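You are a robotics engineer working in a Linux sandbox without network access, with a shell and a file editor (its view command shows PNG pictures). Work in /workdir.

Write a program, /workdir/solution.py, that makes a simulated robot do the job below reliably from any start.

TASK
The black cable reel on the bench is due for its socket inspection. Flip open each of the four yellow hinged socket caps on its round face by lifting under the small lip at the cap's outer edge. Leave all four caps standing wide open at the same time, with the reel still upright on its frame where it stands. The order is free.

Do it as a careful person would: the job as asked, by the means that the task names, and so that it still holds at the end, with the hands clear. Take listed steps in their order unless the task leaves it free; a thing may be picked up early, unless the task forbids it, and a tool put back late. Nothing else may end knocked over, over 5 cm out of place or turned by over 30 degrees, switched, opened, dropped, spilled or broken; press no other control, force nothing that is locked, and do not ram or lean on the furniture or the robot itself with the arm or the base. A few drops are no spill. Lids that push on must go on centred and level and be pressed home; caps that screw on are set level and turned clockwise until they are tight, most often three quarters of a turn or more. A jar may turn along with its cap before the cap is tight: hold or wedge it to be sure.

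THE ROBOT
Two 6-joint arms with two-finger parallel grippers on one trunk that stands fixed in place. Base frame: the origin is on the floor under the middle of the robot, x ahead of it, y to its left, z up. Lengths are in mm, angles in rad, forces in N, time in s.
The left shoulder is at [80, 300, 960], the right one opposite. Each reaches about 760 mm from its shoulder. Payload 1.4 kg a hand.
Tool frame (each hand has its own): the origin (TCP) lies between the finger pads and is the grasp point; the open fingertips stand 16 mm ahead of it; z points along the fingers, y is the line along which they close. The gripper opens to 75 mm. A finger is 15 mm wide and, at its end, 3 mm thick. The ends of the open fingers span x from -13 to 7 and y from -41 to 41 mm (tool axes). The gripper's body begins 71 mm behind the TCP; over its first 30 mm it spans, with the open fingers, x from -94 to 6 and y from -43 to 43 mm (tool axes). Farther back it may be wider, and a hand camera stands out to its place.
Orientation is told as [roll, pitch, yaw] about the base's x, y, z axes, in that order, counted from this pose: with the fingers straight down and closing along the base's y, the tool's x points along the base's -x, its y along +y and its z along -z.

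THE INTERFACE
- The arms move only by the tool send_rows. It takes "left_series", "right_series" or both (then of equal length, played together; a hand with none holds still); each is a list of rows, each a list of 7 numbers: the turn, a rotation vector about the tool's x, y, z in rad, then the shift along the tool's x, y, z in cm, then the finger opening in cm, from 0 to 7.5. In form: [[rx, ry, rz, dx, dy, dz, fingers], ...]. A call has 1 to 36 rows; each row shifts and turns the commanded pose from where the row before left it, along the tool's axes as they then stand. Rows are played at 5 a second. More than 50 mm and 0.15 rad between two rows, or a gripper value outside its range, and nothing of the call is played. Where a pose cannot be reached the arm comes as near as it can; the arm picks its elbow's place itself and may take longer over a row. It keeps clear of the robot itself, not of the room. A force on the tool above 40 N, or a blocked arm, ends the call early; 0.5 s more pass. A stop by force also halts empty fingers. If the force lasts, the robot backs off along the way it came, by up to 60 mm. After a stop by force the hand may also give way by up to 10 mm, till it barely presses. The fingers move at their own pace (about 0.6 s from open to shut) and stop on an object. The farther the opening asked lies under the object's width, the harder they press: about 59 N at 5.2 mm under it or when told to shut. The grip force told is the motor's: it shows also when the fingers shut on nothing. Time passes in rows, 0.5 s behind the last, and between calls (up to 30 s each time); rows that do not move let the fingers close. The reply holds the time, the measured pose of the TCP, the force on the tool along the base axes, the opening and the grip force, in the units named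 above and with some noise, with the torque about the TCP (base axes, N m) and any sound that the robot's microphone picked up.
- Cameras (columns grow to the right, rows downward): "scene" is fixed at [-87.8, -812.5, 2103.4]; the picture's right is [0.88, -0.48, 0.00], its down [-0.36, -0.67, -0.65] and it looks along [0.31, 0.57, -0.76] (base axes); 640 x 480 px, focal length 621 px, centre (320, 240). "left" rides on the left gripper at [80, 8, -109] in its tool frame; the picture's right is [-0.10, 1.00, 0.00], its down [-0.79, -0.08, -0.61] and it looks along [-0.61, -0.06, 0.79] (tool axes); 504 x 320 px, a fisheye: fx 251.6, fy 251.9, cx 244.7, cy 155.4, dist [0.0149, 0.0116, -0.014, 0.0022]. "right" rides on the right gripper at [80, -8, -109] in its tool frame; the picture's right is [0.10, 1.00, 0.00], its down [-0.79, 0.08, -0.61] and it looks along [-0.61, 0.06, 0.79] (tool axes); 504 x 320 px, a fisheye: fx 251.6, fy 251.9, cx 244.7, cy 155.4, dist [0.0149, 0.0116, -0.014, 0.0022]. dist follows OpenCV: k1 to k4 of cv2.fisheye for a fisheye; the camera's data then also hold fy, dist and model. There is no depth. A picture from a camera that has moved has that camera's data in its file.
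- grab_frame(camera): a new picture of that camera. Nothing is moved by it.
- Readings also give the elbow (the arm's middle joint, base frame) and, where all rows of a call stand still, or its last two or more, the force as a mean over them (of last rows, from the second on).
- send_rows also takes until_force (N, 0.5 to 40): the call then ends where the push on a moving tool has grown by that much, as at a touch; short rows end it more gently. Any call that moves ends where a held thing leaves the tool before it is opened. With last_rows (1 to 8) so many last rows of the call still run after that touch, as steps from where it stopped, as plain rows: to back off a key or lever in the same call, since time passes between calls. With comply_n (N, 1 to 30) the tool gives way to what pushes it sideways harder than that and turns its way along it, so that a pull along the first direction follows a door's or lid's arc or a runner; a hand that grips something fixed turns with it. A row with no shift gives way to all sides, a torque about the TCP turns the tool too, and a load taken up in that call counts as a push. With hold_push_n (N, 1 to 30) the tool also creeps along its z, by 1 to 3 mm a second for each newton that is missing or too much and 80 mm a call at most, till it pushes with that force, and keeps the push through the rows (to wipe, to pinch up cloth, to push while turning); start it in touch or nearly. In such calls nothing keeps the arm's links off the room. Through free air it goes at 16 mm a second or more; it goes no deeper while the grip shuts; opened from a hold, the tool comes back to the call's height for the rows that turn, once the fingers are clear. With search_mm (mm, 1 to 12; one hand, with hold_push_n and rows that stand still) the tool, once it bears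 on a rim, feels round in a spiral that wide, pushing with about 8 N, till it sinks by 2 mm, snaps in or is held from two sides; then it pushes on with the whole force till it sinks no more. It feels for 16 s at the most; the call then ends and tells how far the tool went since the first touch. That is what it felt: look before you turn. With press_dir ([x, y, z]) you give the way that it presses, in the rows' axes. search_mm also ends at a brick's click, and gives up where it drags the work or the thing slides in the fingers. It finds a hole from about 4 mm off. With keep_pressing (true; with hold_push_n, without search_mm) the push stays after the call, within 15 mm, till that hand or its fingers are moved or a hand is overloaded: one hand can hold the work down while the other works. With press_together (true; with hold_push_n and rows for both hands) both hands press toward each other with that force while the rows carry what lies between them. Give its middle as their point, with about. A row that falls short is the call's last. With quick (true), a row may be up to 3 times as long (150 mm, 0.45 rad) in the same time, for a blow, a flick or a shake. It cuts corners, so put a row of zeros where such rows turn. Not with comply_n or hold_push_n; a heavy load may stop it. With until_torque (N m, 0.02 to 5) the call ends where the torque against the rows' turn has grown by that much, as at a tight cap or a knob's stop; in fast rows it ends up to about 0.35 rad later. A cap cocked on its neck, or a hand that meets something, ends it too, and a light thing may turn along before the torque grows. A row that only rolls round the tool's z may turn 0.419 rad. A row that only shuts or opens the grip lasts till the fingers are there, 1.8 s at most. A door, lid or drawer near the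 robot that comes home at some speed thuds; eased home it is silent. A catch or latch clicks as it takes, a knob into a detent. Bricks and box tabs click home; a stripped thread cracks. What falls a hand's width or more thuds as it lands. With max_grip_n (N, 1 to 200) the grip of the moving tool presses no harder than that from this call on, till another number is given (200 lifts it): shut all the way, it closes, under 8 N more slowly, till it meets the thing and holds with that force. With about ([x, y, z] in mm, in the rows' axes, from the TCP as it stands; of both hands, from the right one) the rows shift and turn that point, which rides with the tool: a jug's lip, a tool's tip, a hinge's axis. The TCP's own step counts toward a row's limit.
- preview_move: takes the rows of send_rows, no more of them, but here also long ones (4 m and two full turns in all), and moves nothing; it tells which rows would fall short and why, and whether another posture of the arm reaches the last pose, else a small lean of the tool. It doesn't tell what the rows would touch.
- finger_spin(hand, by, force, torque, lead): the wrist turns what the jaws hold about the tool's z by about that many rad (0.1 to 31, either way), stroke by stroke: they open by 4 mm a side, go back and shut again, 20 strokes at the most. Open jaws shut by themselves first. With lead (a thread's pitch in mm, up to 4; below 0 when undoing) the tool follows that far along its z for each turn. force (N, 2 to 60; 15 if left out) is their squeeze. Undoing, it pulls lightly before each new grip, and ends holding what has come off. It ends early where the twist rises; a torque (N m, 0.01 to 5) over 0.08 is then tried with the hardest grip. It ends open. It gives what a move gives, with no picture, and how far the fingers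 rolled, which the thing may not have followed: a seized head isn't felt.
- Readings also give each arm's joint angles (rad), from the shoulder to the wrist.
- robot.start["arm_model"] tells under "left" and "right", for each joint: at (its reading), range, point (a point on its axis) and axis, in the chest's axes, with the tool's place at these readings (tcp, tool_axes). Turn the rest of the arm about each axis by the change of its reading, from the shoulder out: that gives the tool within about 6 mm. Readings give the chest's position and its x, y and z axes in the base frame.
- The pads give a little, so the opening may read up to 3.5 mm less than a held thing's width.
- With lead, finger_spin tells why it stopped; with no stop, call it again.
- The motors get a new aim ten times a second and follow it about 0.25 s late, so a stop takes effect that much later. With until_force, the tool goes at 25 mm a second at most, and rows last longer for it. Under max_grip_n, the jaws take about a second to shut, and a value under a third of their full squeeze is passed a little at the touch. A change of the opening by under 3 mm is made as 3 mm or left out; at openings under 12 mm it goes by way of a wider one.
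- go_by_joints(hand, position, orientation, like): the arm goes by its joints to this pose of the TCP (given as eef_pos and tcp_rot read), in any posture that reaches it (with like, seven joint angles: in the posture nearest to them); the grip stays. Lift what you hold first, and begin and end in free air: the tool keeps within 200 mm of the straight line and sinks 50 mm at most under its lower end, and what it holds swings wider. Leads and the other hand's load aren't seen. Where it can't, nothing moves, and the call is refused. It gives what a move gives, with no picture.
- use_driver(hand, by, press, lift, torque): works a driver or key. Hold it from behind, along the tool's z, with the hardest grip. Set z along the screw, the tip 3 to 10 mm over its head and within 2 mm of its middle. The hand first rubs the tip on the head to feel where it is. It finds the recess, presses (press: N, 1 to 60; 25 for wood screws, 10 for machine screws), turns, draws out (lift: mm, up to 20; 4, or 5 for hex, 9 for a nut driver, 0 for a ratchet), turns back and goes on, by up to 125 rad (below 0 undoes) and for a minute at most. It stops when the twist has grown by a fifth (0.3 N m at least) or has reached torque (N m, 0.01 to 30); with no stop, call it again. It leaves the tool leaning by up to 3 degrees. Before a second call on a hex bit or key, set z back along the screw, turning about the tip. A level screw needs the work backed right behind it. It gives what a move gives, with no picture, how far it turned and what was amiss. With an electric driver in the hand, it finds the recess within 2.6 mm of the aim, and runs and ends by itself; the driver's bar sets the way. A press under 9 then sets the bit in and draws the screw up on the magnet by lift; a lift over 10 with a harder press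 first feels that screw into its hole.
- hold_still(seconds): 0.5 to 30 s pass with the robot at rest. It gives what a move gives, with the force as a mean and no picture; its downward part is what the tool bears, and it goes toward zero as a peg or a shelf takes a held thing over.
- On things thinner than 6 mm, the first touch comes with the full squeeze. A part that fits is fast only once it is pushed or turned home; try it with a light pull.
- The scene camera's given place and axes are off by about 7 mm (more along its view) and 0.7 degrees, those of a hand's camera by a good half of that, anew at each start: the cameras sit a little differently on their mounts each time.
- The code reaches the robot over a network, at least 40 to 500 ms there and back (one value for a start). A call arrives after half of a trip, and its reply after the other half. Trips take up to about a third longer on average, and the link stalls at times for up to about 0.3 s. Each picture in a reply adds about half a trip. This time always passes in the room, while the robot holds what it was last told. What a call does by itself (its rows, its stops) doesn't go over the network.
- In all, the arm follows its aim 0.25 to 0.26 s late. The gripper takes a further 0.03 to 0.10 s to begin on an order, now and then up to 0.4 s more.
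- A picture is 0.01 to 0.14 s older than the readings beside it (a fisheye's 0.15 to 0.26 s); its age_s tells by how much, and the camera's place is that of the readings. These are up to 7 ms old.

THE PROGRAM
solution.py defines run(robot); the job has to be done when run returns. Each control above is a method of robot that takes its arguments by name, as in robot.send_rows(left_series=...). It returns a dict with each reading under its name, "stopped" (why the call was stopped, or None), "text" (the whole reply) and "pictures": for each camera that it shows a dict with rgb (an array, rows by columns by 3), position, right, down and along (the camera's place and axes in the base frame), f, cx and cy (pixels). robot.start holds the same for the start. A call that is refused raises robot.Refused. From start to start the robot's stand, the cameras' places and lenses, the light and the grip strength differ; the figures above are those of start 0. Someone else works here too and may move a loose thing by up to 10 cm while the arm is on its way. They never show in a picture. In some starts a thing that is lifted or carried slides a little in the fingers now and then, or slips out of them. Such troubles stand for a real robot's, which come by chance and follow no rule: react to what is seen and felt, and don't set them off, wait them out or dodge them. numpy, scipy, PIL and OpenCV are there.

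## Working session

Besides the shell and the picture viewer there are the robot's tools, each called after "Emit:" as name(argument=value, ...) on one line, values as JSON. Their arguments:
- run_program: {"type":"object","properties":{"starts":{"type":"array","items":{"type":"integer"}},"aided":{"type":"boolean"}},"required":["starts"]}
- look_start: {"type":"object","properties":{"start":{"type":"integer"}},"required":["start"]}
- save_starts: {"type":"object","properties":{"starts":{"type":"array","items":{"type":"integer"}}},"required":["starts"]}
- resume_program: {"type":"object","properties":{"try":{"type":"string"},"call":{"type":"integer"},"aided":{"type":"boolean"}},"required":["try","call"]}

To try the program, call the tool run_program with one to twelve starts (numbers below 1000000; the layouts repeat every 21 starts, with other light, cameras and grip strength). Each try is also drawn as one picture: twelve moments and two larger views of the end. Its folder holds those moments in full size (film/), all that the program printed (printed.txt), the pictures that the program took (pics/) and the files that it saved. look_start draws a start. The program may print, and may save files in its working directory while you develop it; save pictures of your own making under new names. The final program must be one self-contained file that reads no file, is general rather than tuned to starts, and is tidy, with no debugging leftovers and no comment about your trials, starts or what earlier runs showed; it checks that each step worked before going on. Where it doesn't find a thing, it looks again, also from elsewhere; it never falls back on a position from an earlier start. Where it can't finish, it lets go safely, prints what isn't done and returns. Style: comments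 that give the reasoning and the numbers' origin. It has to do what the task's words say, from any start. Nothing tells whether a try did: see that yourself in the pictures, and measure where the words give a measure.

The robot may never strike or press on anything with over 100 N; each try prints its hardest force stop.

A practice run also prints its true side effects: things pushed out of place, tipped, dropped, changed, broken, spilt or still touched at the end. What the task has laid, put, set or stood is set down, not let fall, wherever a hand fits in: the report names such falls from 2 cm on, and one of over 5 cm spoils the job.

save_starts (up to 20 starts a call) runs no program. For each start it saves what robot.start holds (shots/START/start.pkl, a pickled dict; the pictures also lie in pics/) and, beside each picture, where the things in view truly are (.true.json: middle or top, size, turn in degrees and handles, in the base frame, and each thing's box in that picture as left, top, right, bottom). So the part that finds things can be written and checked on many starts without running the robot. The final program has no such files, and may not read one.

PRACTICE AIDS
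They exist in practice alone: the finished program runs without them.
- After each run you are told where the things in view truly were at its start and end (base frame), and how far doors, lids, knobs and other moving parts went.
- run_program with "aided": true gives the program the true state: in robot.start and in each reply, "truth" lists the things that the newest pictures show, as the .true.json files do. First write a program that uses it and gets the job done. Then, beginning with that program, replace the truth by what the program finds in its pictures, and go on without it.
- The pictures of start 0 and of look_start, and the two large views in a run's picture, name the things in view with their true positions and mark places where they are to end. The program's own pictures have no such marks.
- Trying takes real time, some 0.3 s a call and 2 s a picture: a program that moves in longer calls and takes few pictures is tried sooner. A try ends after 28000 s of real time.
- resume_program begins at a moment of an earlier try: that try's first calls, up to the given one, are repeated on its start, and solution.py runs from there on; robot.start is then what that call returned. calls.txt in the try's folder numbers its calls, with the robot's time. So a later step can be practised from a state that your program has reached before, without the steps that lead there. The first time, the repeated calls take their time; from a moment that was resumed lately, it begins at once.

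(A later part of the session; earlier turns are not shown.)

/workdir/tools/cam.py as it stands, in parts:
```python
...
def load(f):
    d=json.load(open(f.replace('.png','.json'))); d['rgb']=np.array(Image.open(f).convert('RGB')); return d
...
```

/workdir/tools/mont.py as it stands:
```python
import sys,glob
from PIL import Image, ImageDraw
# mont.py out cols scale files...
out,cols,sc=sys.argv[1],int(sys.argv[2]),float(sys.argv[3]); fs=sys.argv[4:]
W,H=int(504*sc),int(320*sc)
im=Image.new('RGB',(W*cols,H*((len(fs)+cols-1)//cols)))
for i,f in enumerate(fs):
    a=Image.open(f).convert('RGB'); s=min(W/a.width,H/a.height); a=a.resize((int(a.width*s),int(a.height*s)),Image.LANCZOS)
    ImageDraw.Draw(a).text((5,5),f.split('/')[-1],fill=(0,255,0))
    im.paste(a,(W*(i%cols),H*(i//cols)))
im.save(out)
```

```bash
cd /workdir && cat runs/008_start0/log.txt
```

```text
left fingers [2.3 1.6 8.7 0.5] 0.944954128440367 109
right fingers [-2.3 -0.7  0.8  0.4] 0.9532710280373832 107
search [ 562.7   72.4 1041.9] [ 0.  -0.3  1. ] 0.01354515050167224 488
=== cap 2 left 20 35 75
free     goal [80. 65.] tip [82.   0.1 64.9] aim [79.7  1.3 63.1] F [-1.9 -2.2  3.4]  
         LOOK tip [86.5  6.7 71.2] was [82.   0.1 64.9] rot [-0.3  1.8  0.3] q 0.002 626 [0. 0. 0. 0.] [0.1, 0.0, -0.0, -0.0, 0.2, [643.0, 80.0, 1058.0]]
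free     goal [90.9 30. ] tip [91.7 -0.6 28.8] aim [93.5 -0.1 28.1] F [-1.7 -1.1  5.6]  
         LOOK tip [90.6  3.  30.2] was [91.7 -0.6 28.8] rot [ 0.   0.5 -0.1] q 0.001 672 [0. 0. 0. 0.] [0.1, 0.0, -0.0, -0.0, 0.2, [643.0, 80.0, 1058.0]]
free     goal [86.6 10. ] tip [84.5  0.8 11.2] aim [89.2 -0.1  8.2] F [-2.   0.2  3.4]  
         LOOK tip [84.5  2.  10.9] was [84.5  0.8 11.2] rot [-0.1 -0.3 -0.1] q 0.001 634 [0. 0. 0. 0.] [0.1, 0.0, -0.0, -0.0, 0.2, [643.0, 80.0, 1058.0]]
free     goal [86.6 10. ] tip [85.4  1.4 10. ] aim [89.3 -0.1  8.2] F [-1.  -0.6  2.9]  
         LOOK tip [85.5  1.1 10.2] was [85.4  1.4 10. ] rot [-0.  -0.2  0. ] q 0.001 648 [0. 0. 0. 0.] [0.1, 0.0, -0.0, -0.0, 0.2, [643.0, 80.0, 1058.0]]
land     goal [82.5 -1. ] tip [82.4  0.8  1.4] aim [85.1 -0.1 -2.7] F [-1.1 -1.6  6.2]  
         LOOK tip [81.9  1.2  1.8] was [82.4  0.8  1.4] rot [ 0.4 -0.2 -0.8] q 0.002 637 [0. 0. 0. 0.] [0.1, 0.0, -0.0, -0.0, -0.1, [643.0, 80.0, 1058.0]]
land2    goal [81.  -2.5] tip [81.4  3.9  2.2] aim [82.9  1.8 -4.1] F [-2.5 -2.1  6.6]  
         LOOK tip [81.9  1.1  1.8] was [81.4  3.9  2.2] rot [ 0.9  0.3 -1.1] q 0.003 620 [0. 0. 0. 0.] [0.1, 0.0, -0.0, -0.0, -1.1, [643.0, 80.0, 1058.0]]
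in       goal [70. -2.] tip [79.8  3.5  2.2] aim [62.8 -0.5 -3.2] F [5.7 0.9 0.4]  
         LOOK tip [81.3  1.7  2.2] was [79.8  3.5  2.2] rot [ 1.2  1.8 -0.7] q 0.002 672 [0.  0.  1.9 0. ] [0.1, 0.0, -0.0, -0.0, -1.8, [643.0, 80.0, 1058.0]]
arc5     goal [63.8  3.8] tip [79.6  2.9  6.1] aim [61.1  0.3  5.8] F [ 1.3 -0.1 -0.3]  
         LOOK tip [79.6  2.5  5.9] was [79.6  2.9  6.1] rot [0.7 2.4 0. ] q 0.002 689 [0. 0. 6. 0.] [0.1, 0.0, 3.0, -0.0, -1.8, [643.0, 80.0, 1058.0]]
arc15    goal [62.5 11.4] tip [79.7  2.7 11.7] aim [59.9  0.2 13.4] F [ 2.  -0.1 -2.1]  
         LOOK tip [79.8  2.4 10.9] was [79.7  2.7 11.7] rot [0.5 2.9 0.3] q 0.002 676 [0.  0.  7.2 0. ] [0.1, 0.0, 6.1, -0.0, -1.7, [643.0, 80.0, 1058.0]]
arc30    goal [58.1 22. ] tip [75.5  2.1 23. ] aim [55.8  0.  23.9] F [ 4.6  0.5 -2.7]  
         LOOK tip [75.6  1.7 22.6] was [75.5  2.1 23. ] rot [0.8 2.7 0.1] q 0.003 673 [ 0.   0.  19.8  0. ] [0.1, 0.0, 22.8, 0.0, -1.7, [643.0, 80.0, 1058.0]]
arc50    goal [48.3 33.7] tip [52.4  0.5 35.1] aim [46.3  0.2 35.8] F [ 0.8 -0.9 -3.6]  
         LOOK tip [51.8  0.6 36. ] was [52.4  0.5 35.1] rot [-0.   0.4 -0.2] q 0.003 677 [ 0.   0.  50.5  0. ] [0.1, 0.0, 53.5, -0.0, -1.7, [643.0, 80.0, 1058.0]]
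arc75    goal [31.4 42.5] tip [33.7  0.2 41.6] aim [29.4  0.  43.7] F [ 3.3  0.1 -1.2]  
         LOOK tip [33.7  0.3 41.8] was [33.7  0.2 41.6] rot [0.1 0.4 0.1] q 0.018 661 [ 0.   0.  77.6  0. ] [0.1, 0.0, 77.4, -0.0, -1.6, [643.0, 80.0, 1058.0]]
arc98    goal [13.9 43.6] tip [21.4 -0.4 43.5] aim [ 7.  -0.7 43.1] F [ 4.1  0.2 -0.6]  
         LOOK tip [21.6 -0.1 43.4] was [21.4 -0.4 43.5] rot [0.5 1.5 0.1] q 0.012 556 [ 0.   0.  88.3  0. ] [0.0, 0.0, 95.0, 0.0, -1.6, [643.0, 80.0, 1058.0]]
back     goal [45. 48.] tip [47.7  1.4 47. ] aim [51.5  0.7 49.2] F [-4.   0.1  0.6]  
free     goal [60. 85.] tip [60.   0.2 83.6] aim [58.2 -0.2 86.9] F [ 2.2  0.5 -4.4]  
         LOOK tip [60.7 -1.4 83.4] was [60.   0.2 83.6] rot [-0.2 -0.1  0.1] q 0.002 482 [ 0.   0.  94.9  0. ] [0.0, 0.0, 95.0, -0.0, -1.6, [643.0, 80.0, 1058.0]]
=== cap 0 left 30 10 50
free     goal [80. 65.] tip [80.  -0.1 64.4] aim [79.2 -1.8 63.8] F [-4.8  2.2  4.2]  
         LOOK tip [84.3 -3.9 64.3] was [80.  -0.1 64.4] rot [ 1.3 -0.6  0.1] q 0.028 561 [ 0.   0.  94.9  0. ] [0.0, 0.0, 95.0, -0.0, -1.6, [643.0, 80.0, 1058.0]]
free     goal [97.3 30. ] tip [96.7 -0.9 30. ] aim [95.5 -0.6 28.1] F [-6.3  1.9  6.8]  
         LOOK tip [96.8 -4.7 31.3] was [96.7 -0.9 30. ] rot [ 0.2 -0.6 -0.7] q 0.016 565 [ 0.   0.  94.9  0. ] [0.0, 0.0, 95.0, -0.0, -1.6, [643.0, 80.0, 1058.0]]
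free     goal [88.8 10. ] tip [89.  -1.1 10.1] aim [88.7 -0.5  7.2] F [-7.2  1.5  7.9]  
         LOOK tip [88.3 -2.2 10.2] was [89.  -1.1 10.1] rot [ 0.3 -0.1 -0.2] q 0.017 559 [ 0.   0.  94.9  0. ] [0.0, 0.0, 95.0, -0.0, -1.6, [643.0, 80.0, 1058.0]]
free     goal [88.8 10. ] tip [91.1 -0.1 10.1] aim [94.6  3.  11.2] F [-3.6  0.3  2.1]  
         LOOK tip [90.9 -0.4  9.6] was [91.1 -0.1 10.1] rot [ 0.   0.  -0.1] q 0.016 560 [ 0.   0.  94.9  0. ] [0.0, 0.0, 95.0, -0.0, -1.6, [643.0, 80.0, 1058.0]]
land     goal [82.5 -1. ] tip [78.  -1.4  0.2] aim [79.1 -0.9 -3.3] F [-3.7  1.1  5.2]  
         LOOK tip [78.1 -1.7  0.5] was [78.  -1.4  0.2] rot [ 0.5  0.8 -0.1] q 0.016 580 [ 0.   0.  94.9  0. ] [0.0, 0.0, 95.0, -0.0, -1.6, [643.0, 80.0, 1058.0]]
land2    goal [81.  -2.5] tip [77.9 -2.1  0.4] aim [78.3 -0.7 -4.9] F [-1.5  0.8  5.3]  
         LOOK tip [77.9 -2.   0.1] was [77.9 -2.1  0.4] rot [ 0.4  1.  -0.2] q 0.011 577 [ 0.   0.  94.9  0. ] [0.2, 0.0, 94.9, -0.0, -1.5, [643.0, 80.0, 1058.0]]
in       goal [70. -2.] tip [77.4 -2.   0.1] aim [71.3  1.9 -0.7] F [ 4.4 -0.7 -1.5]  
         LOOK tip [77.3 -2.1  0.8] was [77.4 -2.   0.1] rot [-0.9 -0.6 -0.9] q 0.016 565 [ 1.8  0.  94.9  0. ] [1.1, 0.0, 94.9, 0.0, -1.4, [643.0, 80.0, 1058.0]]
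arc5     goal [63.8  3.8] tip [78.2 -3.9  1.9] aim [65.5  1.5  5.3] F [ 0.4 -1.  -4.2]  
         LOOK tip [77.5 -2.1  0.8] was [78.2 -3.9  1.9] rot [-1.5 -2.1 -0.6] q 0.014 577 [ 1.7  0.  94.9  0. ] [1.2, 0.0, 94.9, 0.0, -1.4, [643.0, 80.0, 1058.0]]
arc15    goal [62.5 11.4] tip [72.7 -1.2  8.9] aim [62.5  0.5 14.2] F [ 3.6 -1.2 -5.6]  
         LOOK tip [72.7 -0.9  7. ] was [72.7 -1.2  8.9] rot [-1.  -1.1  0.1] q 0.018 522 [13.   0.  94.9  0. ] [15.0, 0.0, 94.8, -0.0, -1.4, [643.0, 80.0, 1058.0]]
arc30    goal [58.1 22. ] tip [57.9 -1.4 20.3] aim [59.7  0.3 24.1] F [ 2.6 -1.2 -4.5]  
         LOOK tip [57.1  0.3 17.5] was [57.9 -1.4 20.3] rot [0.1 1.4 1.2] q 0.015 526 [34.1  0.  94.9  0. ] [37.2, 0.0, 94.8, -0.0, -1.4, [643.0, 80.0, 1058.0]]
arc50    goal [48.3 33.7] tip [46.1 -0.1 32.7] aim [50.  -1.1 36.3] F [ 4.4 -4.3 -7.2]  
         LOOK tip [47.4 -1.1 34.7] was [46.1 -0.1 32.7] rot [ 0.2  0.9 -0.5] q 0.013 524 [53.4  0.  94.9  0. ] [59.1, 0.0, 94.7, -0.0, -1.4, [643.0, 80.0, 1058.0]]
arc75    goal [31.4 42.5] tip [29.6 -1.1 42. ] aim [32.9  0.8 44.2] F [ 2.2 -1.7 -5.8]  
         LOOK tip [29.5  0.1 41.5] was [29.6 -1.1 42. ] rot [0.2 0.8 0.3] q 0.028 453 [82.7  0.  94.9  0. ] [84.9, 0.0, 94.7, -0.0, -1.4, [643.0, 80.0, 1058.0]]
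arc98    goal [13.9 43.6] tip [21.1 -1.1 42.1] aim [14.9  1.7 44.9] F [ 2.8 -1.3 -3.9]  
         LOOK tip [22.3 -2.8 43.5] was [21.1 -1.1 42.1] rot [-0.9 -0.6 -0.6] q 0.019 430 [92.2  0.  94.9  0. ] [95.0, 0.0, 94.6, -0.0, -1.4, [643.0, 80.0, 1058.0]]
back     goal [45. 48.] tip [45.5  0.  47.5] aim [52.5  1.4 48.6] F [-2.3 -0.2 -1.3]  
free     goal [60. 85.] tip [62.   0.4 85.1] aim [59.4  0.7 87.6] F [ 3.  -0.9 -6. ]  
         LOOK tip [61.2  3.9 83.5] was [62.   0.4 85.1] rot [-0.2 -0.5  0.5] q 0.022 387 [92.3  0.  94.9  0. ] [95.0, 0.0, 94.6, -0.0, -1.4, [643.0, 80.0, 1058.0]]
=== cap 1 left 45 0 45
free     goal [80. 65.] tip [79.7  1.  63.3] aim [80.5  1.1 63.1] F [-1.2  1.9  3.9]  
         LOOK tip [79.6  6.  62.6] was [79.7  1.  63.3] rot [-0.9 -1.1 -0.1] q 0.005 375 [92.3  0.  94.9  0. ] [95.0, 0.0, 94.6, -0.0, -1.4, [643.0, 80.0, 1058.0]]
free     goal [110.  30.] tip [108.9   0.1  28.5] aim [110.6   1.3  28.1] F [-1.5  2.5  6.3]  
         LOOK tip [107.6   0.5  26.4] was [108.9   0.1  28.5] rot [-0.4  0.2  0.2] q 0.012 373 [92.3  0.  94.9  0. ] [95.0, 0.0, 94.6, -0.0, -1.4, [643.0, 80.0, 1058.0]]
free     goal [93. 10.] tip [90.4  2.   9.6] aim [92.  -0.3  7.4] F [0.9 1.7 4.5]  
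         LOOK tip [91.6  2.7  9.5] was [90.4  2.   9.6] rot [0.1 0.7 0.2] q 0.013 369 [92.3  0.  94.9  0. ] [95.0, 0.0, 94.6, -0.0, -1.4, [643.0, 80.0, 1058.0]]
free     goal [93. 10.] tip [93.5  1.1  8.9] aim [94.4 -1.4 11.8] F [-0.2 -0.3  1.4]  
         LOOK tip [91.6  0.6  8.4] was [93.5  1.1  8.9] rot [ 0.1 -0.  -0. ] q 0.014 364 [92.3  0.  94.9  0. ] [95.0, 0.0, 94.6, -0.0, -1.4, [643.0, 80.0, 1058.0]]
land     goal [82.5 -1. ] tip [81.6  0.8 -0.4] aim [81.3 -0.2 -3.4] F [ 0.7 -0.1  2.7]  
         LOOK tip [83.   1.  -0.4] was [81.6  0.8 -0.4] rot [ 0.2  0.5 -0.2] q 0.011 365 [92.3  0.  94.9  0. ] [95.0, 0.0, 94.6, 0.0, -1.4, [643.0, 80.0, 1058.0]]
land2    goal [81.  -2.5] tip [80.5  1.9 -0.4] aim [78.1  7.1 -2.4] F [ 2.3 -1.2  4.7]  
         LOOK tip [80.5  1.4 -0.3] was [80.5  1.9 -0.4] rot [ 0.1  1.  -0. ] q 0.010 378 [92.3  0.  94.9  0. ] [95.0, 0.0, 94.6, -0.0, -1.6, [643.0, 80.0, 1058.0]]
in       goal [70. -2.] tip [75.7  1.8 -1.1] aim [67.1  7.1 -1.8] F [ 4.4 -2.6  5.4]  
         LOOK tip [76.1  1.7 -0.7] was [75.7  1.8 -1.1] rot [-0.   1.2  0.4] q 0.012 364 [92.3  0.7 94.9  0. ] [95.0, 1.2, 94.5, -0.0, -1.8, [643.0, 79.0, 1058.0]]
arc5     goal [63.8  3.8] tip [69.3  0.7  0.2] aim [63.5 -1.6  5.9] F [ 1.1 -0.5 -1.5]  
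         LOOK tip [69.4  1.4  0.3] was [69.3  0.7  0.2] rot [0.2 0.5 1.8] q 0.010 340 [92.3  8.  94.9  0. ] [95.0, 8.1, 94.5, -0.0, -1.8, [643.0, 79.0, 1058.0]]
arc15    goal [62.5 11.4] tip [67.2  0.7  7.1] aim [61.2 -2.2 13.9] F [ 0.7 -1.4 -7. ]  
         LOOK tip [66.6  0.7  5.3] was [67.2  0.7  7.1] rot [ 0.5 -0.2  0.4] q 0.020 353 [92.3 13.7 94.9  0. ] [95.0, 15.2, 94.4, -0.0, -1.8, [643.0, 79.0, 1058.0]]
arc30    goal [58.1 22. ] tip [58.6  2.4 19.8] aim [57.8 -1.4 24. ] F [-0.4  0.1 -2.3]  
         LOOK tip [57.6  2.1 20.7] was [58.6  2.4 19.8] rot [0.  1.6 0.9] q 0.009 325 [92.3 33.4 94.9  0. ] [95.0, 34.2, 94.4, -0.0, -1.7, [643.0, 79.0, 1058.0]]
arc50    goal [48.3 33.7] tip [48.3  2.  31.8] aim [48.3 -1.6 35.5] F [-0.4 -1.5 -5.7]  
         LOOK tip [45.9 -0.  32.1] was [48.3  2.  31.8] rot [ 1.3 -1.2  0.1] q 0.008 251 [92.3 55.2 94.9  0. ] [95.0, 52.2, 94.3, -0.0, -1.7, [643.0, 79.0, 1058.0]]
arc75    goal [31.4 42.5] tip [31.7  0.6 40.7] aim [31.2 -1.3 44.6] F [ 0.8 -0.1 -4.8]  
         LOOK tip [34.2  2.1 41.9] was [31.7  0.6 40.7] rot [-0.3  0.5 -0.2] q 0.004 208 [92.3 75.7 94.9  0. ] [95.0, 74.1, 94.3, -0.0, -1.7, [643.0, 79.0, 1058.0]]
arc98    goal [13.9 43.6] tip [18.2  5.7 42.3] aim [11.8  3.8 42.9] F [2.7 0.5 3.1]  
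         LOOK tip [20.2  6.4 43.5] was [18.2  5.7 42.3] rot [-0.2  1.2  0.9] q 0.004 213 [92.3 94.6 94.9  0. ] [95.0, 95.0, 94.3, -0.0, -1.7, [643.0, 79.0, 1058.0]]
back     goal [45. 48.] tip [44.7  0.8 47. ] aim [46.2  0.7 50.3] F [-0.5 -0.3 -3.2]  
free     goal [60. 85.] tip [58.9 -2.6 81.3] aim [60.9  1.  87.3] F [-1.6 -1.8 -7.4]  
         LOOK tip [57.5 -4.3 80.5] was [58.9 -2.6 81.3] rot [-0.  -0.  -0.1] q 0.004 223 [92.3 93.6 94.9  0. ] [95.0, 95.0, 94.2, -0.0, -1.7, [643.0, 79.0, 1058.0]]
=== cap 3 right 45 5 45
free     goal [80. 65.] tip [80.5 -1.  66.2] aim [76.9 -0.8 64.8] F [2.7 2.8 3. ]  
         LOOK tip [82.3 -9.5 67.3] was [80.5 -1.  66.2] rot [ 1.1 -0.7 -5. ] q 0.011 306 [92.3 93.6 94.9  0. ] [95.0, 95.0, 94.2, -0.0, -1.7, [643.0, 79.0, 1058.0]]
free     goal [110.  30.] tip [110.2   1.8  30.9] aim [110.5  -2.1  28. ] F [2.5 0.4 7.5]  
         LOOK tip [106.5   0.9  31.3] was [110.2   1.8  30.9] rot [ 0.4  0.1 -0.4] q 0.034 301 [92.3 93.6 94.9  0. ] [95.0, 95.0, 94.2, -0.0, -1.7, [643.0, 79.0, 1058.0]]
free     goal [93. 10.] tip [93.4  1.1 11.1] aim [91.6 -2.6  8.7] F [2.5 0.2 5.7]  
         LOOK tip [94.   1.5  9.8] was [93.4  1.1 11.1] rot [-0.1  0.2 -0.1] q 0.048 330 [92.3 93.6 94.9  0. ] [95.0, 95.0, 94.2, -0.0, -1.7, [643.0, 79.0, 1058.0]]
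free     goal [93. 10.] tip [93.4  0.7 10.6] aim [94.  -7.5 11. ] F [-0.1  1.8 -1.2]  
         LOOK tip [93.4  0.5 10.6] was [93.4  0.7 10.6] rot [-0.3  0.3 -0.1] q 0.047 319 [92.3 93.6 94.9  0. ] [95.0, 95.0, 94.2, -0.0, -1.7, [643.0, 79.0, 1058.0]]
land     goal [82.5 -1. ] tip [82.   0.9 -0.1] aim [81.3 -2.8 -2.3] F [3.6 1.1 6.7]  
         LOOK tip [81.3  1.3  0. ] was [82.   0.9 -0.1] rot [-0.4 -0.   0.7] q 0.047 312 [92.3 93.6 94.9  0. ] [95.0, 95.0, 94.2, -0.0, -1.7, [643.0, 79.0, 1058.0]]
land2    goal [81.  -2.5] tip [79.9  0.4 -0.2] aim [79.2 -0.9 -3.9] F [2.3 2.9 3.5]  
         LOOK tip [80.   0.5  0.2] was [79.9  0.4 -0.2] rot [-0.1  0.4  0.4] q 0.043 320 [92.3 93.6 94.9  0. ] [95.0, 95.0, 94.2, 0.0, -1.5, [643.0, 79.0, 1058.0]]
in       goal [70. -2.] tip [74.2 -0.8 -0.5] aim [68.9 -2.7 -3.4] F [5.6 1.6 6.4]  
         LOOK tip [74.6 -0.1  0.2] was [74.2 -0.8 -0.5] rot [-0.6  0.4 -0.4] q 0.038 314 [92.3 93.6 94.9  3.2] [95.0, 95.0, 94.2, 3.1, -1.2, [643.0, 80.0, 1058.0]]
arc5     goal [63.8  3.8] tip [69.7 -0.3  1.4] aim [62.  -0.9  2.5] F [2.4 1.5 1.9]  
         LOOK tip [70.1 -0.6  0.9] was [69.7 -0.3  1.4] rot [-0.2  0.5 -1.2] q 0.047 309 [92.3 93.6 94.9  7.9] [95.0, 95.0, 94.1, 7.6, -1.2, [643.0, 80.0, 1058.0]]
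arc15    goal [62.5 11.4] tip [64.1 -4.9 11.9] aim [60.8  2.  14.5] F [-2.2 -2.2 -7.1]  
         LOOK tip [64.  -5.9 13.4] was [64.1 -4.9 11.9] rot [-0.4  1.3 -1.2] q 0.034 283 [92.3 93.6 94.9 22.3] [95.0, 95.0, 94.1, 21.2, -1.1, [643.0, 80.0, 1058.0]]
arc30    goal [58.1 22. ] tip [61.4 -3.3 22. ] aim [56.5  2.1 25. ] F [-1.  -0.7 -4.3]  
         LOOK tip [61.5 -3.  22.1] was [61.4 -3.3 22. ] rot [-0.5  1.2 -0.7] q 0.028 280 [92.3 93.6 94.9 31.3] [95.0, 95.0, 94.0, 30.1, -1.1, [643.0, 80.0, 1058.0]]
arc50    goal [48.3 33.7] tip [50.1 -2.7 34.1] aim [47.8  2.4 35.7] F [-1.1 -2.  -4.1]  
         LOOK tip [47.3  0.  32.4] was [50.1 -2.7 34.1] rot [-1.6 -0.5  1.8] q 0.049 222 [92.3 93.6 94.9 54.8] [95.0, 95.0, 94.0, 51.1, -1.1, [643.0, 80.0, 1058.0]]
arc75    goal [31.4 42.5] tip [32.  -1.5 43. ] aim [30.8  2.2 44.8] F [-1.7 -0.8 -2.6]  
         LOOK tip [30.7  2.5 43.2] was [32.  -1.5 43. ] rot [-4.1  8.1 -0.8] q 0.072 157 [92.3 93.6 94.9 78.8] [95.0, 95.0, 93.9, 74.9, -1.1, [643.0, 80.0, 1058.0]]
arc98    goal [13.9 43.6] tip [15.3  0.3 42.6] aim [12.4 -1.1 42.5] F [1.8 3.8 3. ]  
         LOOK tip [23.5 -5.8 42.7] was [15.3  0.3 42.6] rot [  4.2 -15.7   6.3] q 0.022 200 [92.3 93.6 94.9 91.9] [95.0, 95.0, 93.9, 95.0, -1.0, [643.0, 80.0, 1058.0]]
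back     goal [45. 48.] tip [45.2 -1.5 48. ] aim [42.   7.  49.4] F [ 2.1 -5.3 -1. ]  
free     goal [60. 85.] tip [61.3 -2.2 83.6] aim [60.2  1.6 87.4] F [-1.7 -1.3 -5. ]  
         LOOK tip [22.1  9.  97.4] was [61.3 -2.2 83.6] rot [  3.4  19.3 -28.7] q 0.159 107 [ 92.3  93.6  94.9 101.8] [95.0, 95.0, 92.8, 95.0, -1.0, [643.0, 80.0, 1058.0]]
```

```bash
cd /workdir && ls runs/008_start0/pics/*.png | wc -l; python3 tools/mont.py view/a.png 4 0.95 $(ls runs/008_start0/pics/*.png | tail -n +4 | sed -n '4p;9p;10p;13p;17p;18p;23p;31p;32p;37p;44p;45p;46p;51p;58p;59p')
```

```text
62
```

View /workdir/view/a.png

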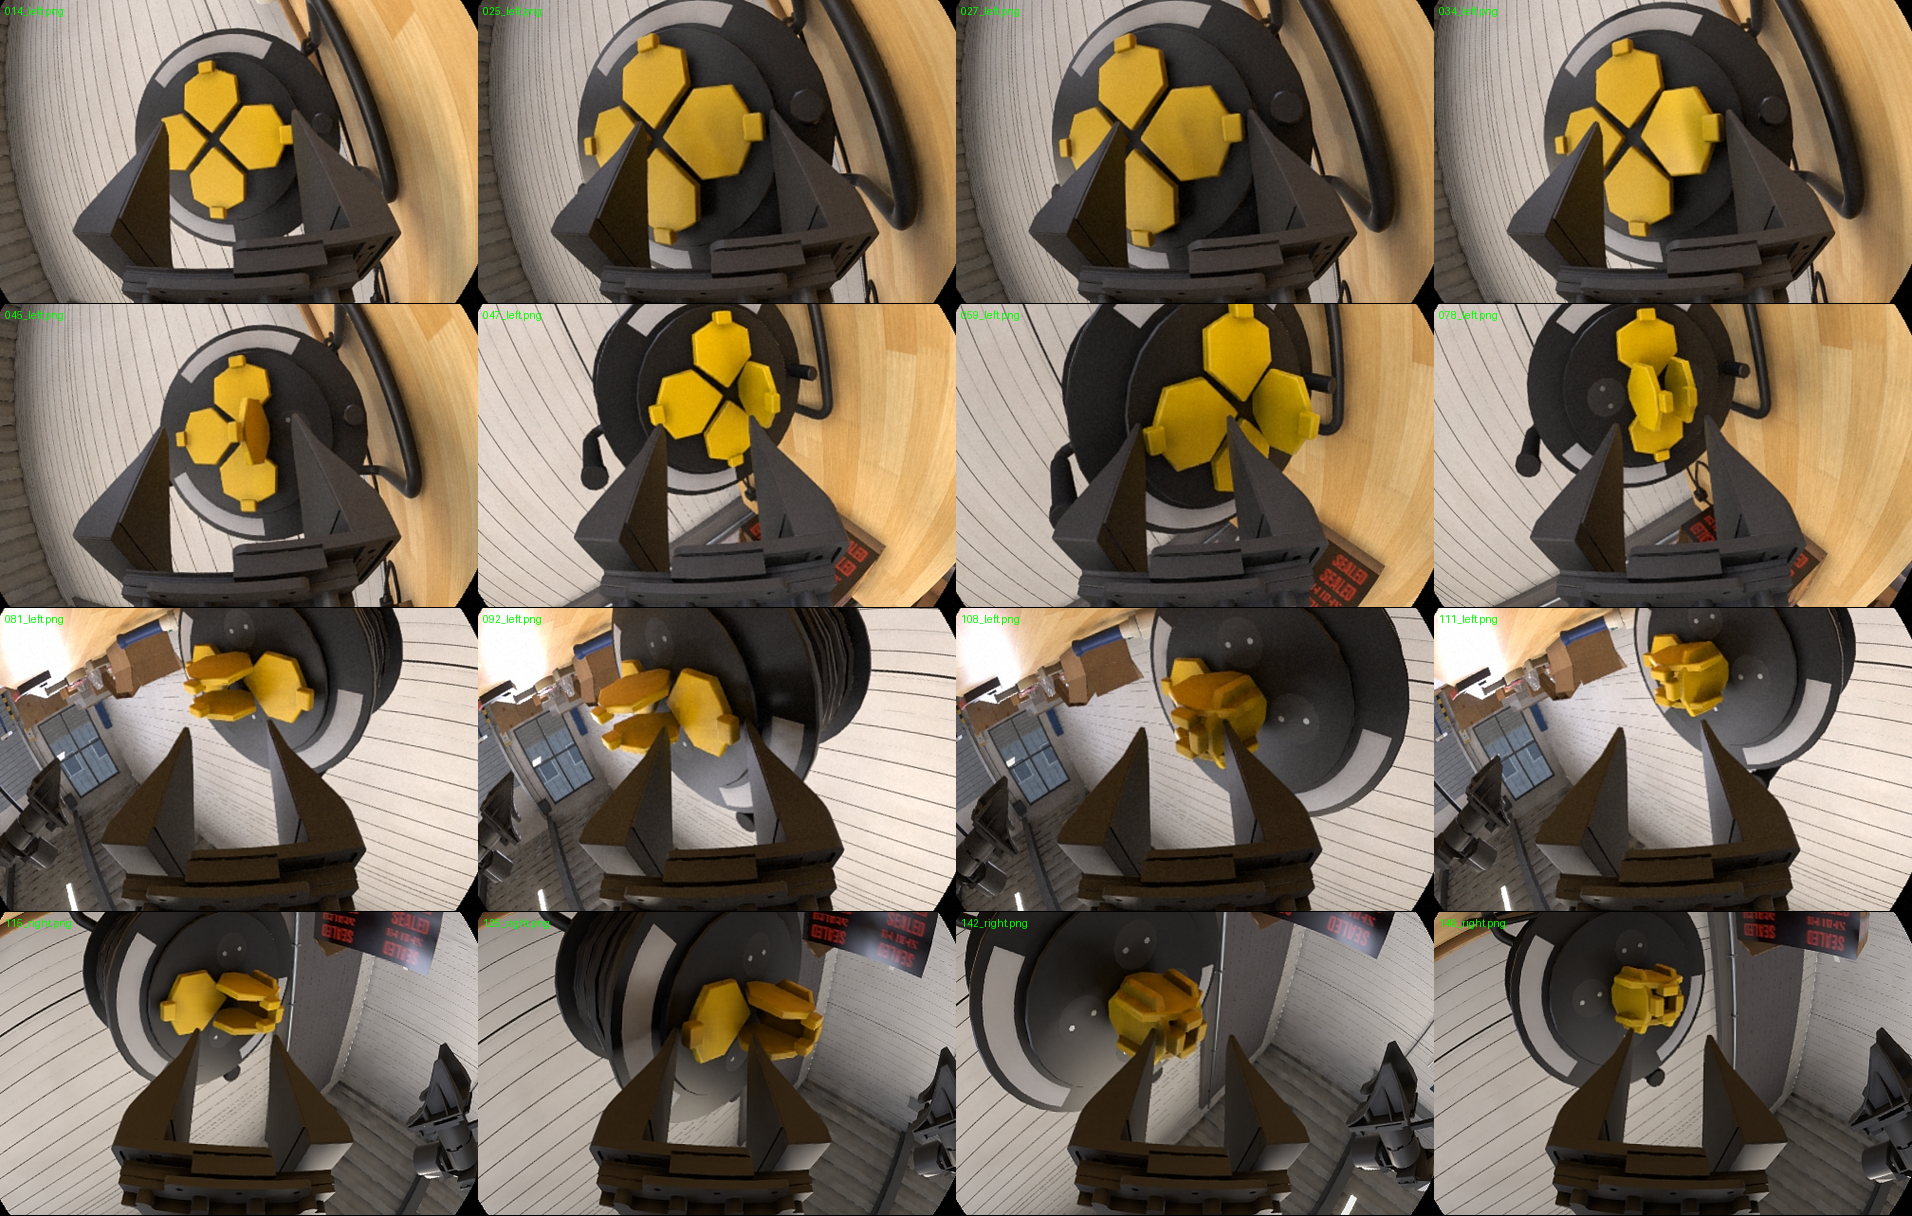

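View /workdir/runs/008_start0/film.png

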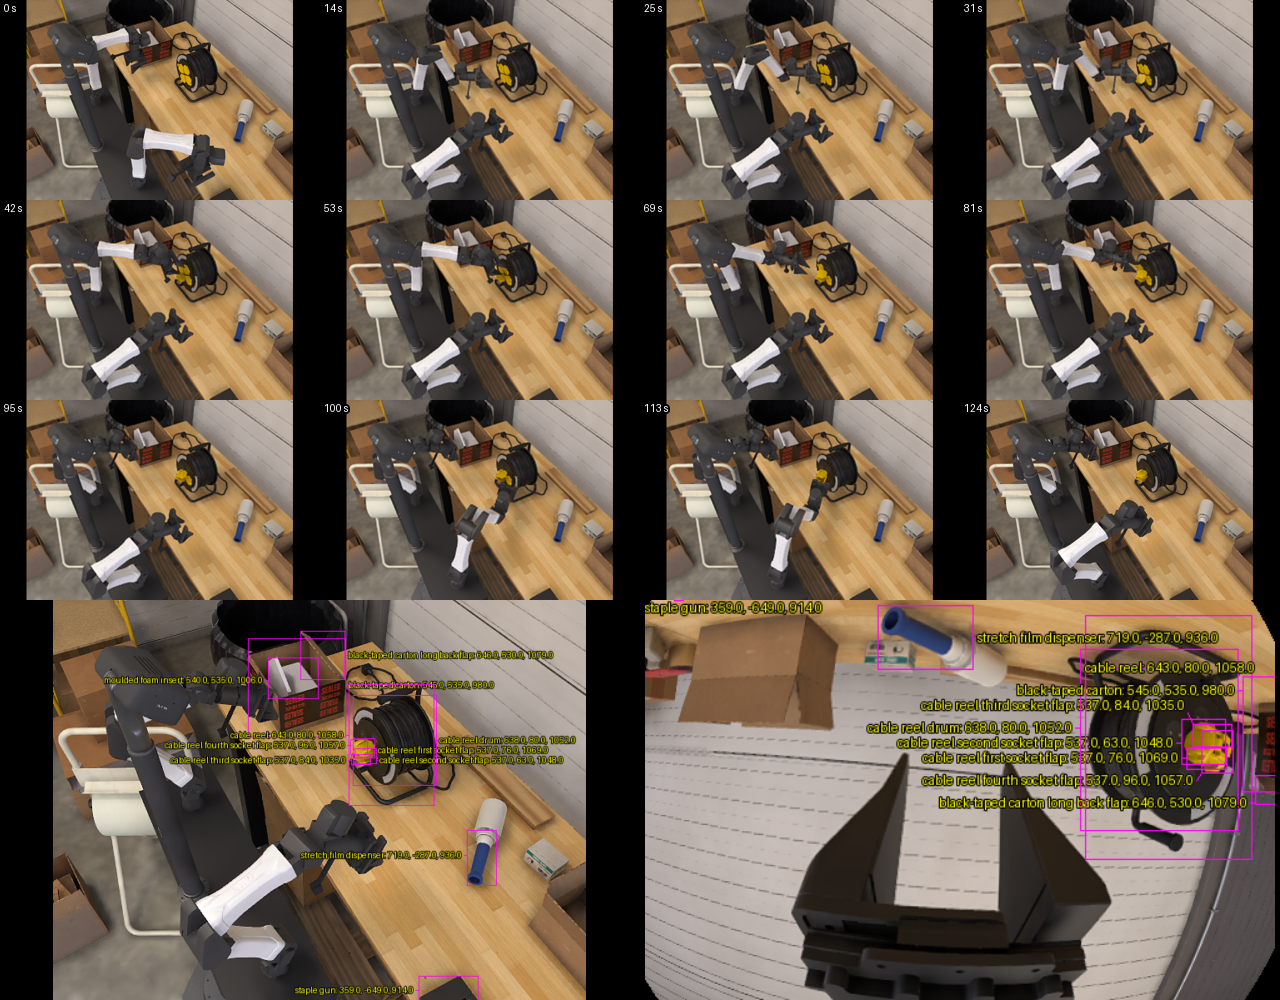

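```bash
cd /workdir && python3 - <<'E'
import pickle,numpy as np
np.set_printoptions(precision=1,suppress=True,linewidth=200)
for side,tag,(first,j,way,aimed,got) in pickle.load(open('runs/008_start0/notes.pkl','rb')):
    if tag in('free','back'): print(side[0],tag,'way',' '.join(f'{v*1000:6.1f}' for v in way),'| lag',' '.join(f'{v*1000:5.1f}' for v in aimed-got),'| err',' '.join(f'{v*1000:5.1f}' for v in got-j))
E
```

```text
l free way   12.6  141.9  -15.7 -197.3    5.0  109.6 | lag   2.7  11.2  -8.3 -16.1   2.0   9.8 | err   0.3  -2.2   0.3  12.1   2.0  -5.8
l free way  -20.5   62.7  -85.3    9.9  -23.8   -3.6 | lag  -0.6   5.4  -3.6   2.1  -1.6  -1.5 | err  -2.4   3.6  -4.4   1.9  -2.4  -2.5
l free way   -3.6   13.0  -30.0   14.0   -2.7   -0.0 | lag  -6.5  13.2 -12.2   9.9  -6.0   1.0 | err   3.5  -4.2   4.2  -5.9   2.0  -1.0
l free way   -6.2    2.1   -1.8    4.8   -4.2   -0.2 | lag  -6.5   6.9  -6.7  10.1  -5.5  -1.6 | err   3.5   2.1  -1.3  -6.1   1.5   0.7
l back way   -5.0   25.8   20.2  -56.3   -5.6    1.9 | lag  -5.1   3.3  11.8 -12.2  -8.5   1.0 | err   2.1   5.7  -3.8   8.2   4.5   3.0
l free way    4.1  -28.8   86.8  -62.7    2.9   -2.4 | lag   4.7  -7.1  17.2 -22.7   8.4  -4.2 | err  -1.7  -1.9  -9.2  18.7  -4.4   0.2
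l free way   24.8   61.4 -161.1  194.8   58.0   81.4 | lag   3.9   6.2  -4.1   1.8   5.4   2.3 | err  -0.9   2.8  -3.9   2.2  -1.4   1.7
l free way  -27.0   61.5  -94.8   29.9  -29.5   -6.2 | lag  -3.7   9.1 -12.1   9.6  -3.2  -0.5 | err   0.7  -0.1   4.1  -5.6  -0.8  -3.5
l free way  -11.9   21.4  -18.1   -1.7   -7.7   -2.2 | lag  -5.4   7.3  -6.0  -4.4  -5.5  -2.8 | err   2.4   1.7  -2.0   0.4   1.5  -1.2
l free way   -4.8   -2.3   -0.6    2.8   -4.4    3.0 | lag  -3.3  -9.8   2.3   0.3  -2.1   6.3 | err   0.3   0.8  -7.5   3.7  -1.9  -2.3
l back way    6.9   -4.4  -30.9   42.2   10.3    3.3 | lag   5.1  -7.8 -13.5  15.6   9.1   4.3 | err  -2.1  -1.2   5.5 -11.6  -5.1  -0.3
l free way   35.1  -57.3   22.1   46.5   31.1   20.2 | lag   2.6  -6.1   8.3   6.1   3.8   2.0 | err   0.4  -2.9  -0.3  -2.1   0.2   2.0
l free way  -21.0   10.8  -16.6   29.7  -61.1 -104.4 | lag  -4.0   1.8  -2.9   3.0  -6.7  -1.8 | err   1.0   7.2  -5.1   1.0   2.7  -2.2
l free way  -40.5   55.5  -98.2   68.3  -37.1  -22.7 | lag  -7.5   4.6  -7.3  11.7 -12.2  -8.9 | err   4.5   4.4  -0.7  -7.7   8.2   4.9
l free way   13.0   22.0  -19.4   -3.6   12.0    0.4 | lag  -2.1   3.3  -6.2  -5.8  -0.0  -2.6 | err   5.1   5.7  -1.8   1.8   4.0   4.3
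l free way   -3.7   -4.9    4.1  -10.2   -7.6   -1.2 | lag  -3.0 -12.5   9.2  -2.7  -8.6  -3.5 | err  -0.0   3.5  -1.2  -1.3   4.6  -0.5
l back way  -23.5  -15.6    2.4   11.9  -27.4  -10.1 | lag  -3.8 -13.7  13.5  -1.5  -6.3  -2.3 | err   0.8   4.7  -5.5   5.5   2.3  -1.7
l free way  -14.5  -82.2   62.4   19.4  -15.0   -2.6 | lag  -7.5 -21.3  24.9   2.2  -9.3  -1.5 | err   4.5  12.3 -16.9   1.8   5.3  -2.5
r free way   16.0  158.5  -93.7 -103.2  -63.9   17.7 | lag   0.4  11.8 -12.5  -5.9  -8.6   5.5 | err   2.6  -2.8   4.5   1.9   4.6  -1.5
r free way  -78.1   33.9  -66.6   41.3 -121.4    3.8 | lag  -4.8  17.1 -11.9   0.8 -10.6   5.8 | err   1.8  -8.1   3.9   3.2   6.6  -1.8
r free way    3.0   24.9  -40.2   16.8    0.4   -2.8 | lag   2.4  13.0 -15.6  13.3  -2.0  -6.7 | err   0.6  -4.0   7.6  -9.3   3.4   2.7
r free way    2.6    6.1    2.1  -12.3    1.0    0.0 | lag   3.6  14.6   7.4 -12.9   4.0  -0.9 | err  -0.6  -5.6   0.6   8.9   0.0   1.0
r back way    1.7  -42.2  -22.0  127.7   30.0   25.1 | lag   3.2 -12.2 -11.7  11.7   6.6   5.9 | err  -0.2   3.2   3.7  -7.7  -2.6  -1.9
r free way   19.9  -68.2   75.3   -6.8   21.1    0.8 | lag   7.1 -13.8   7.4  -3.9   9.3   4.3 | err  -4.1   4.8   0.6  -0.1  -5.3  -1.1
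```

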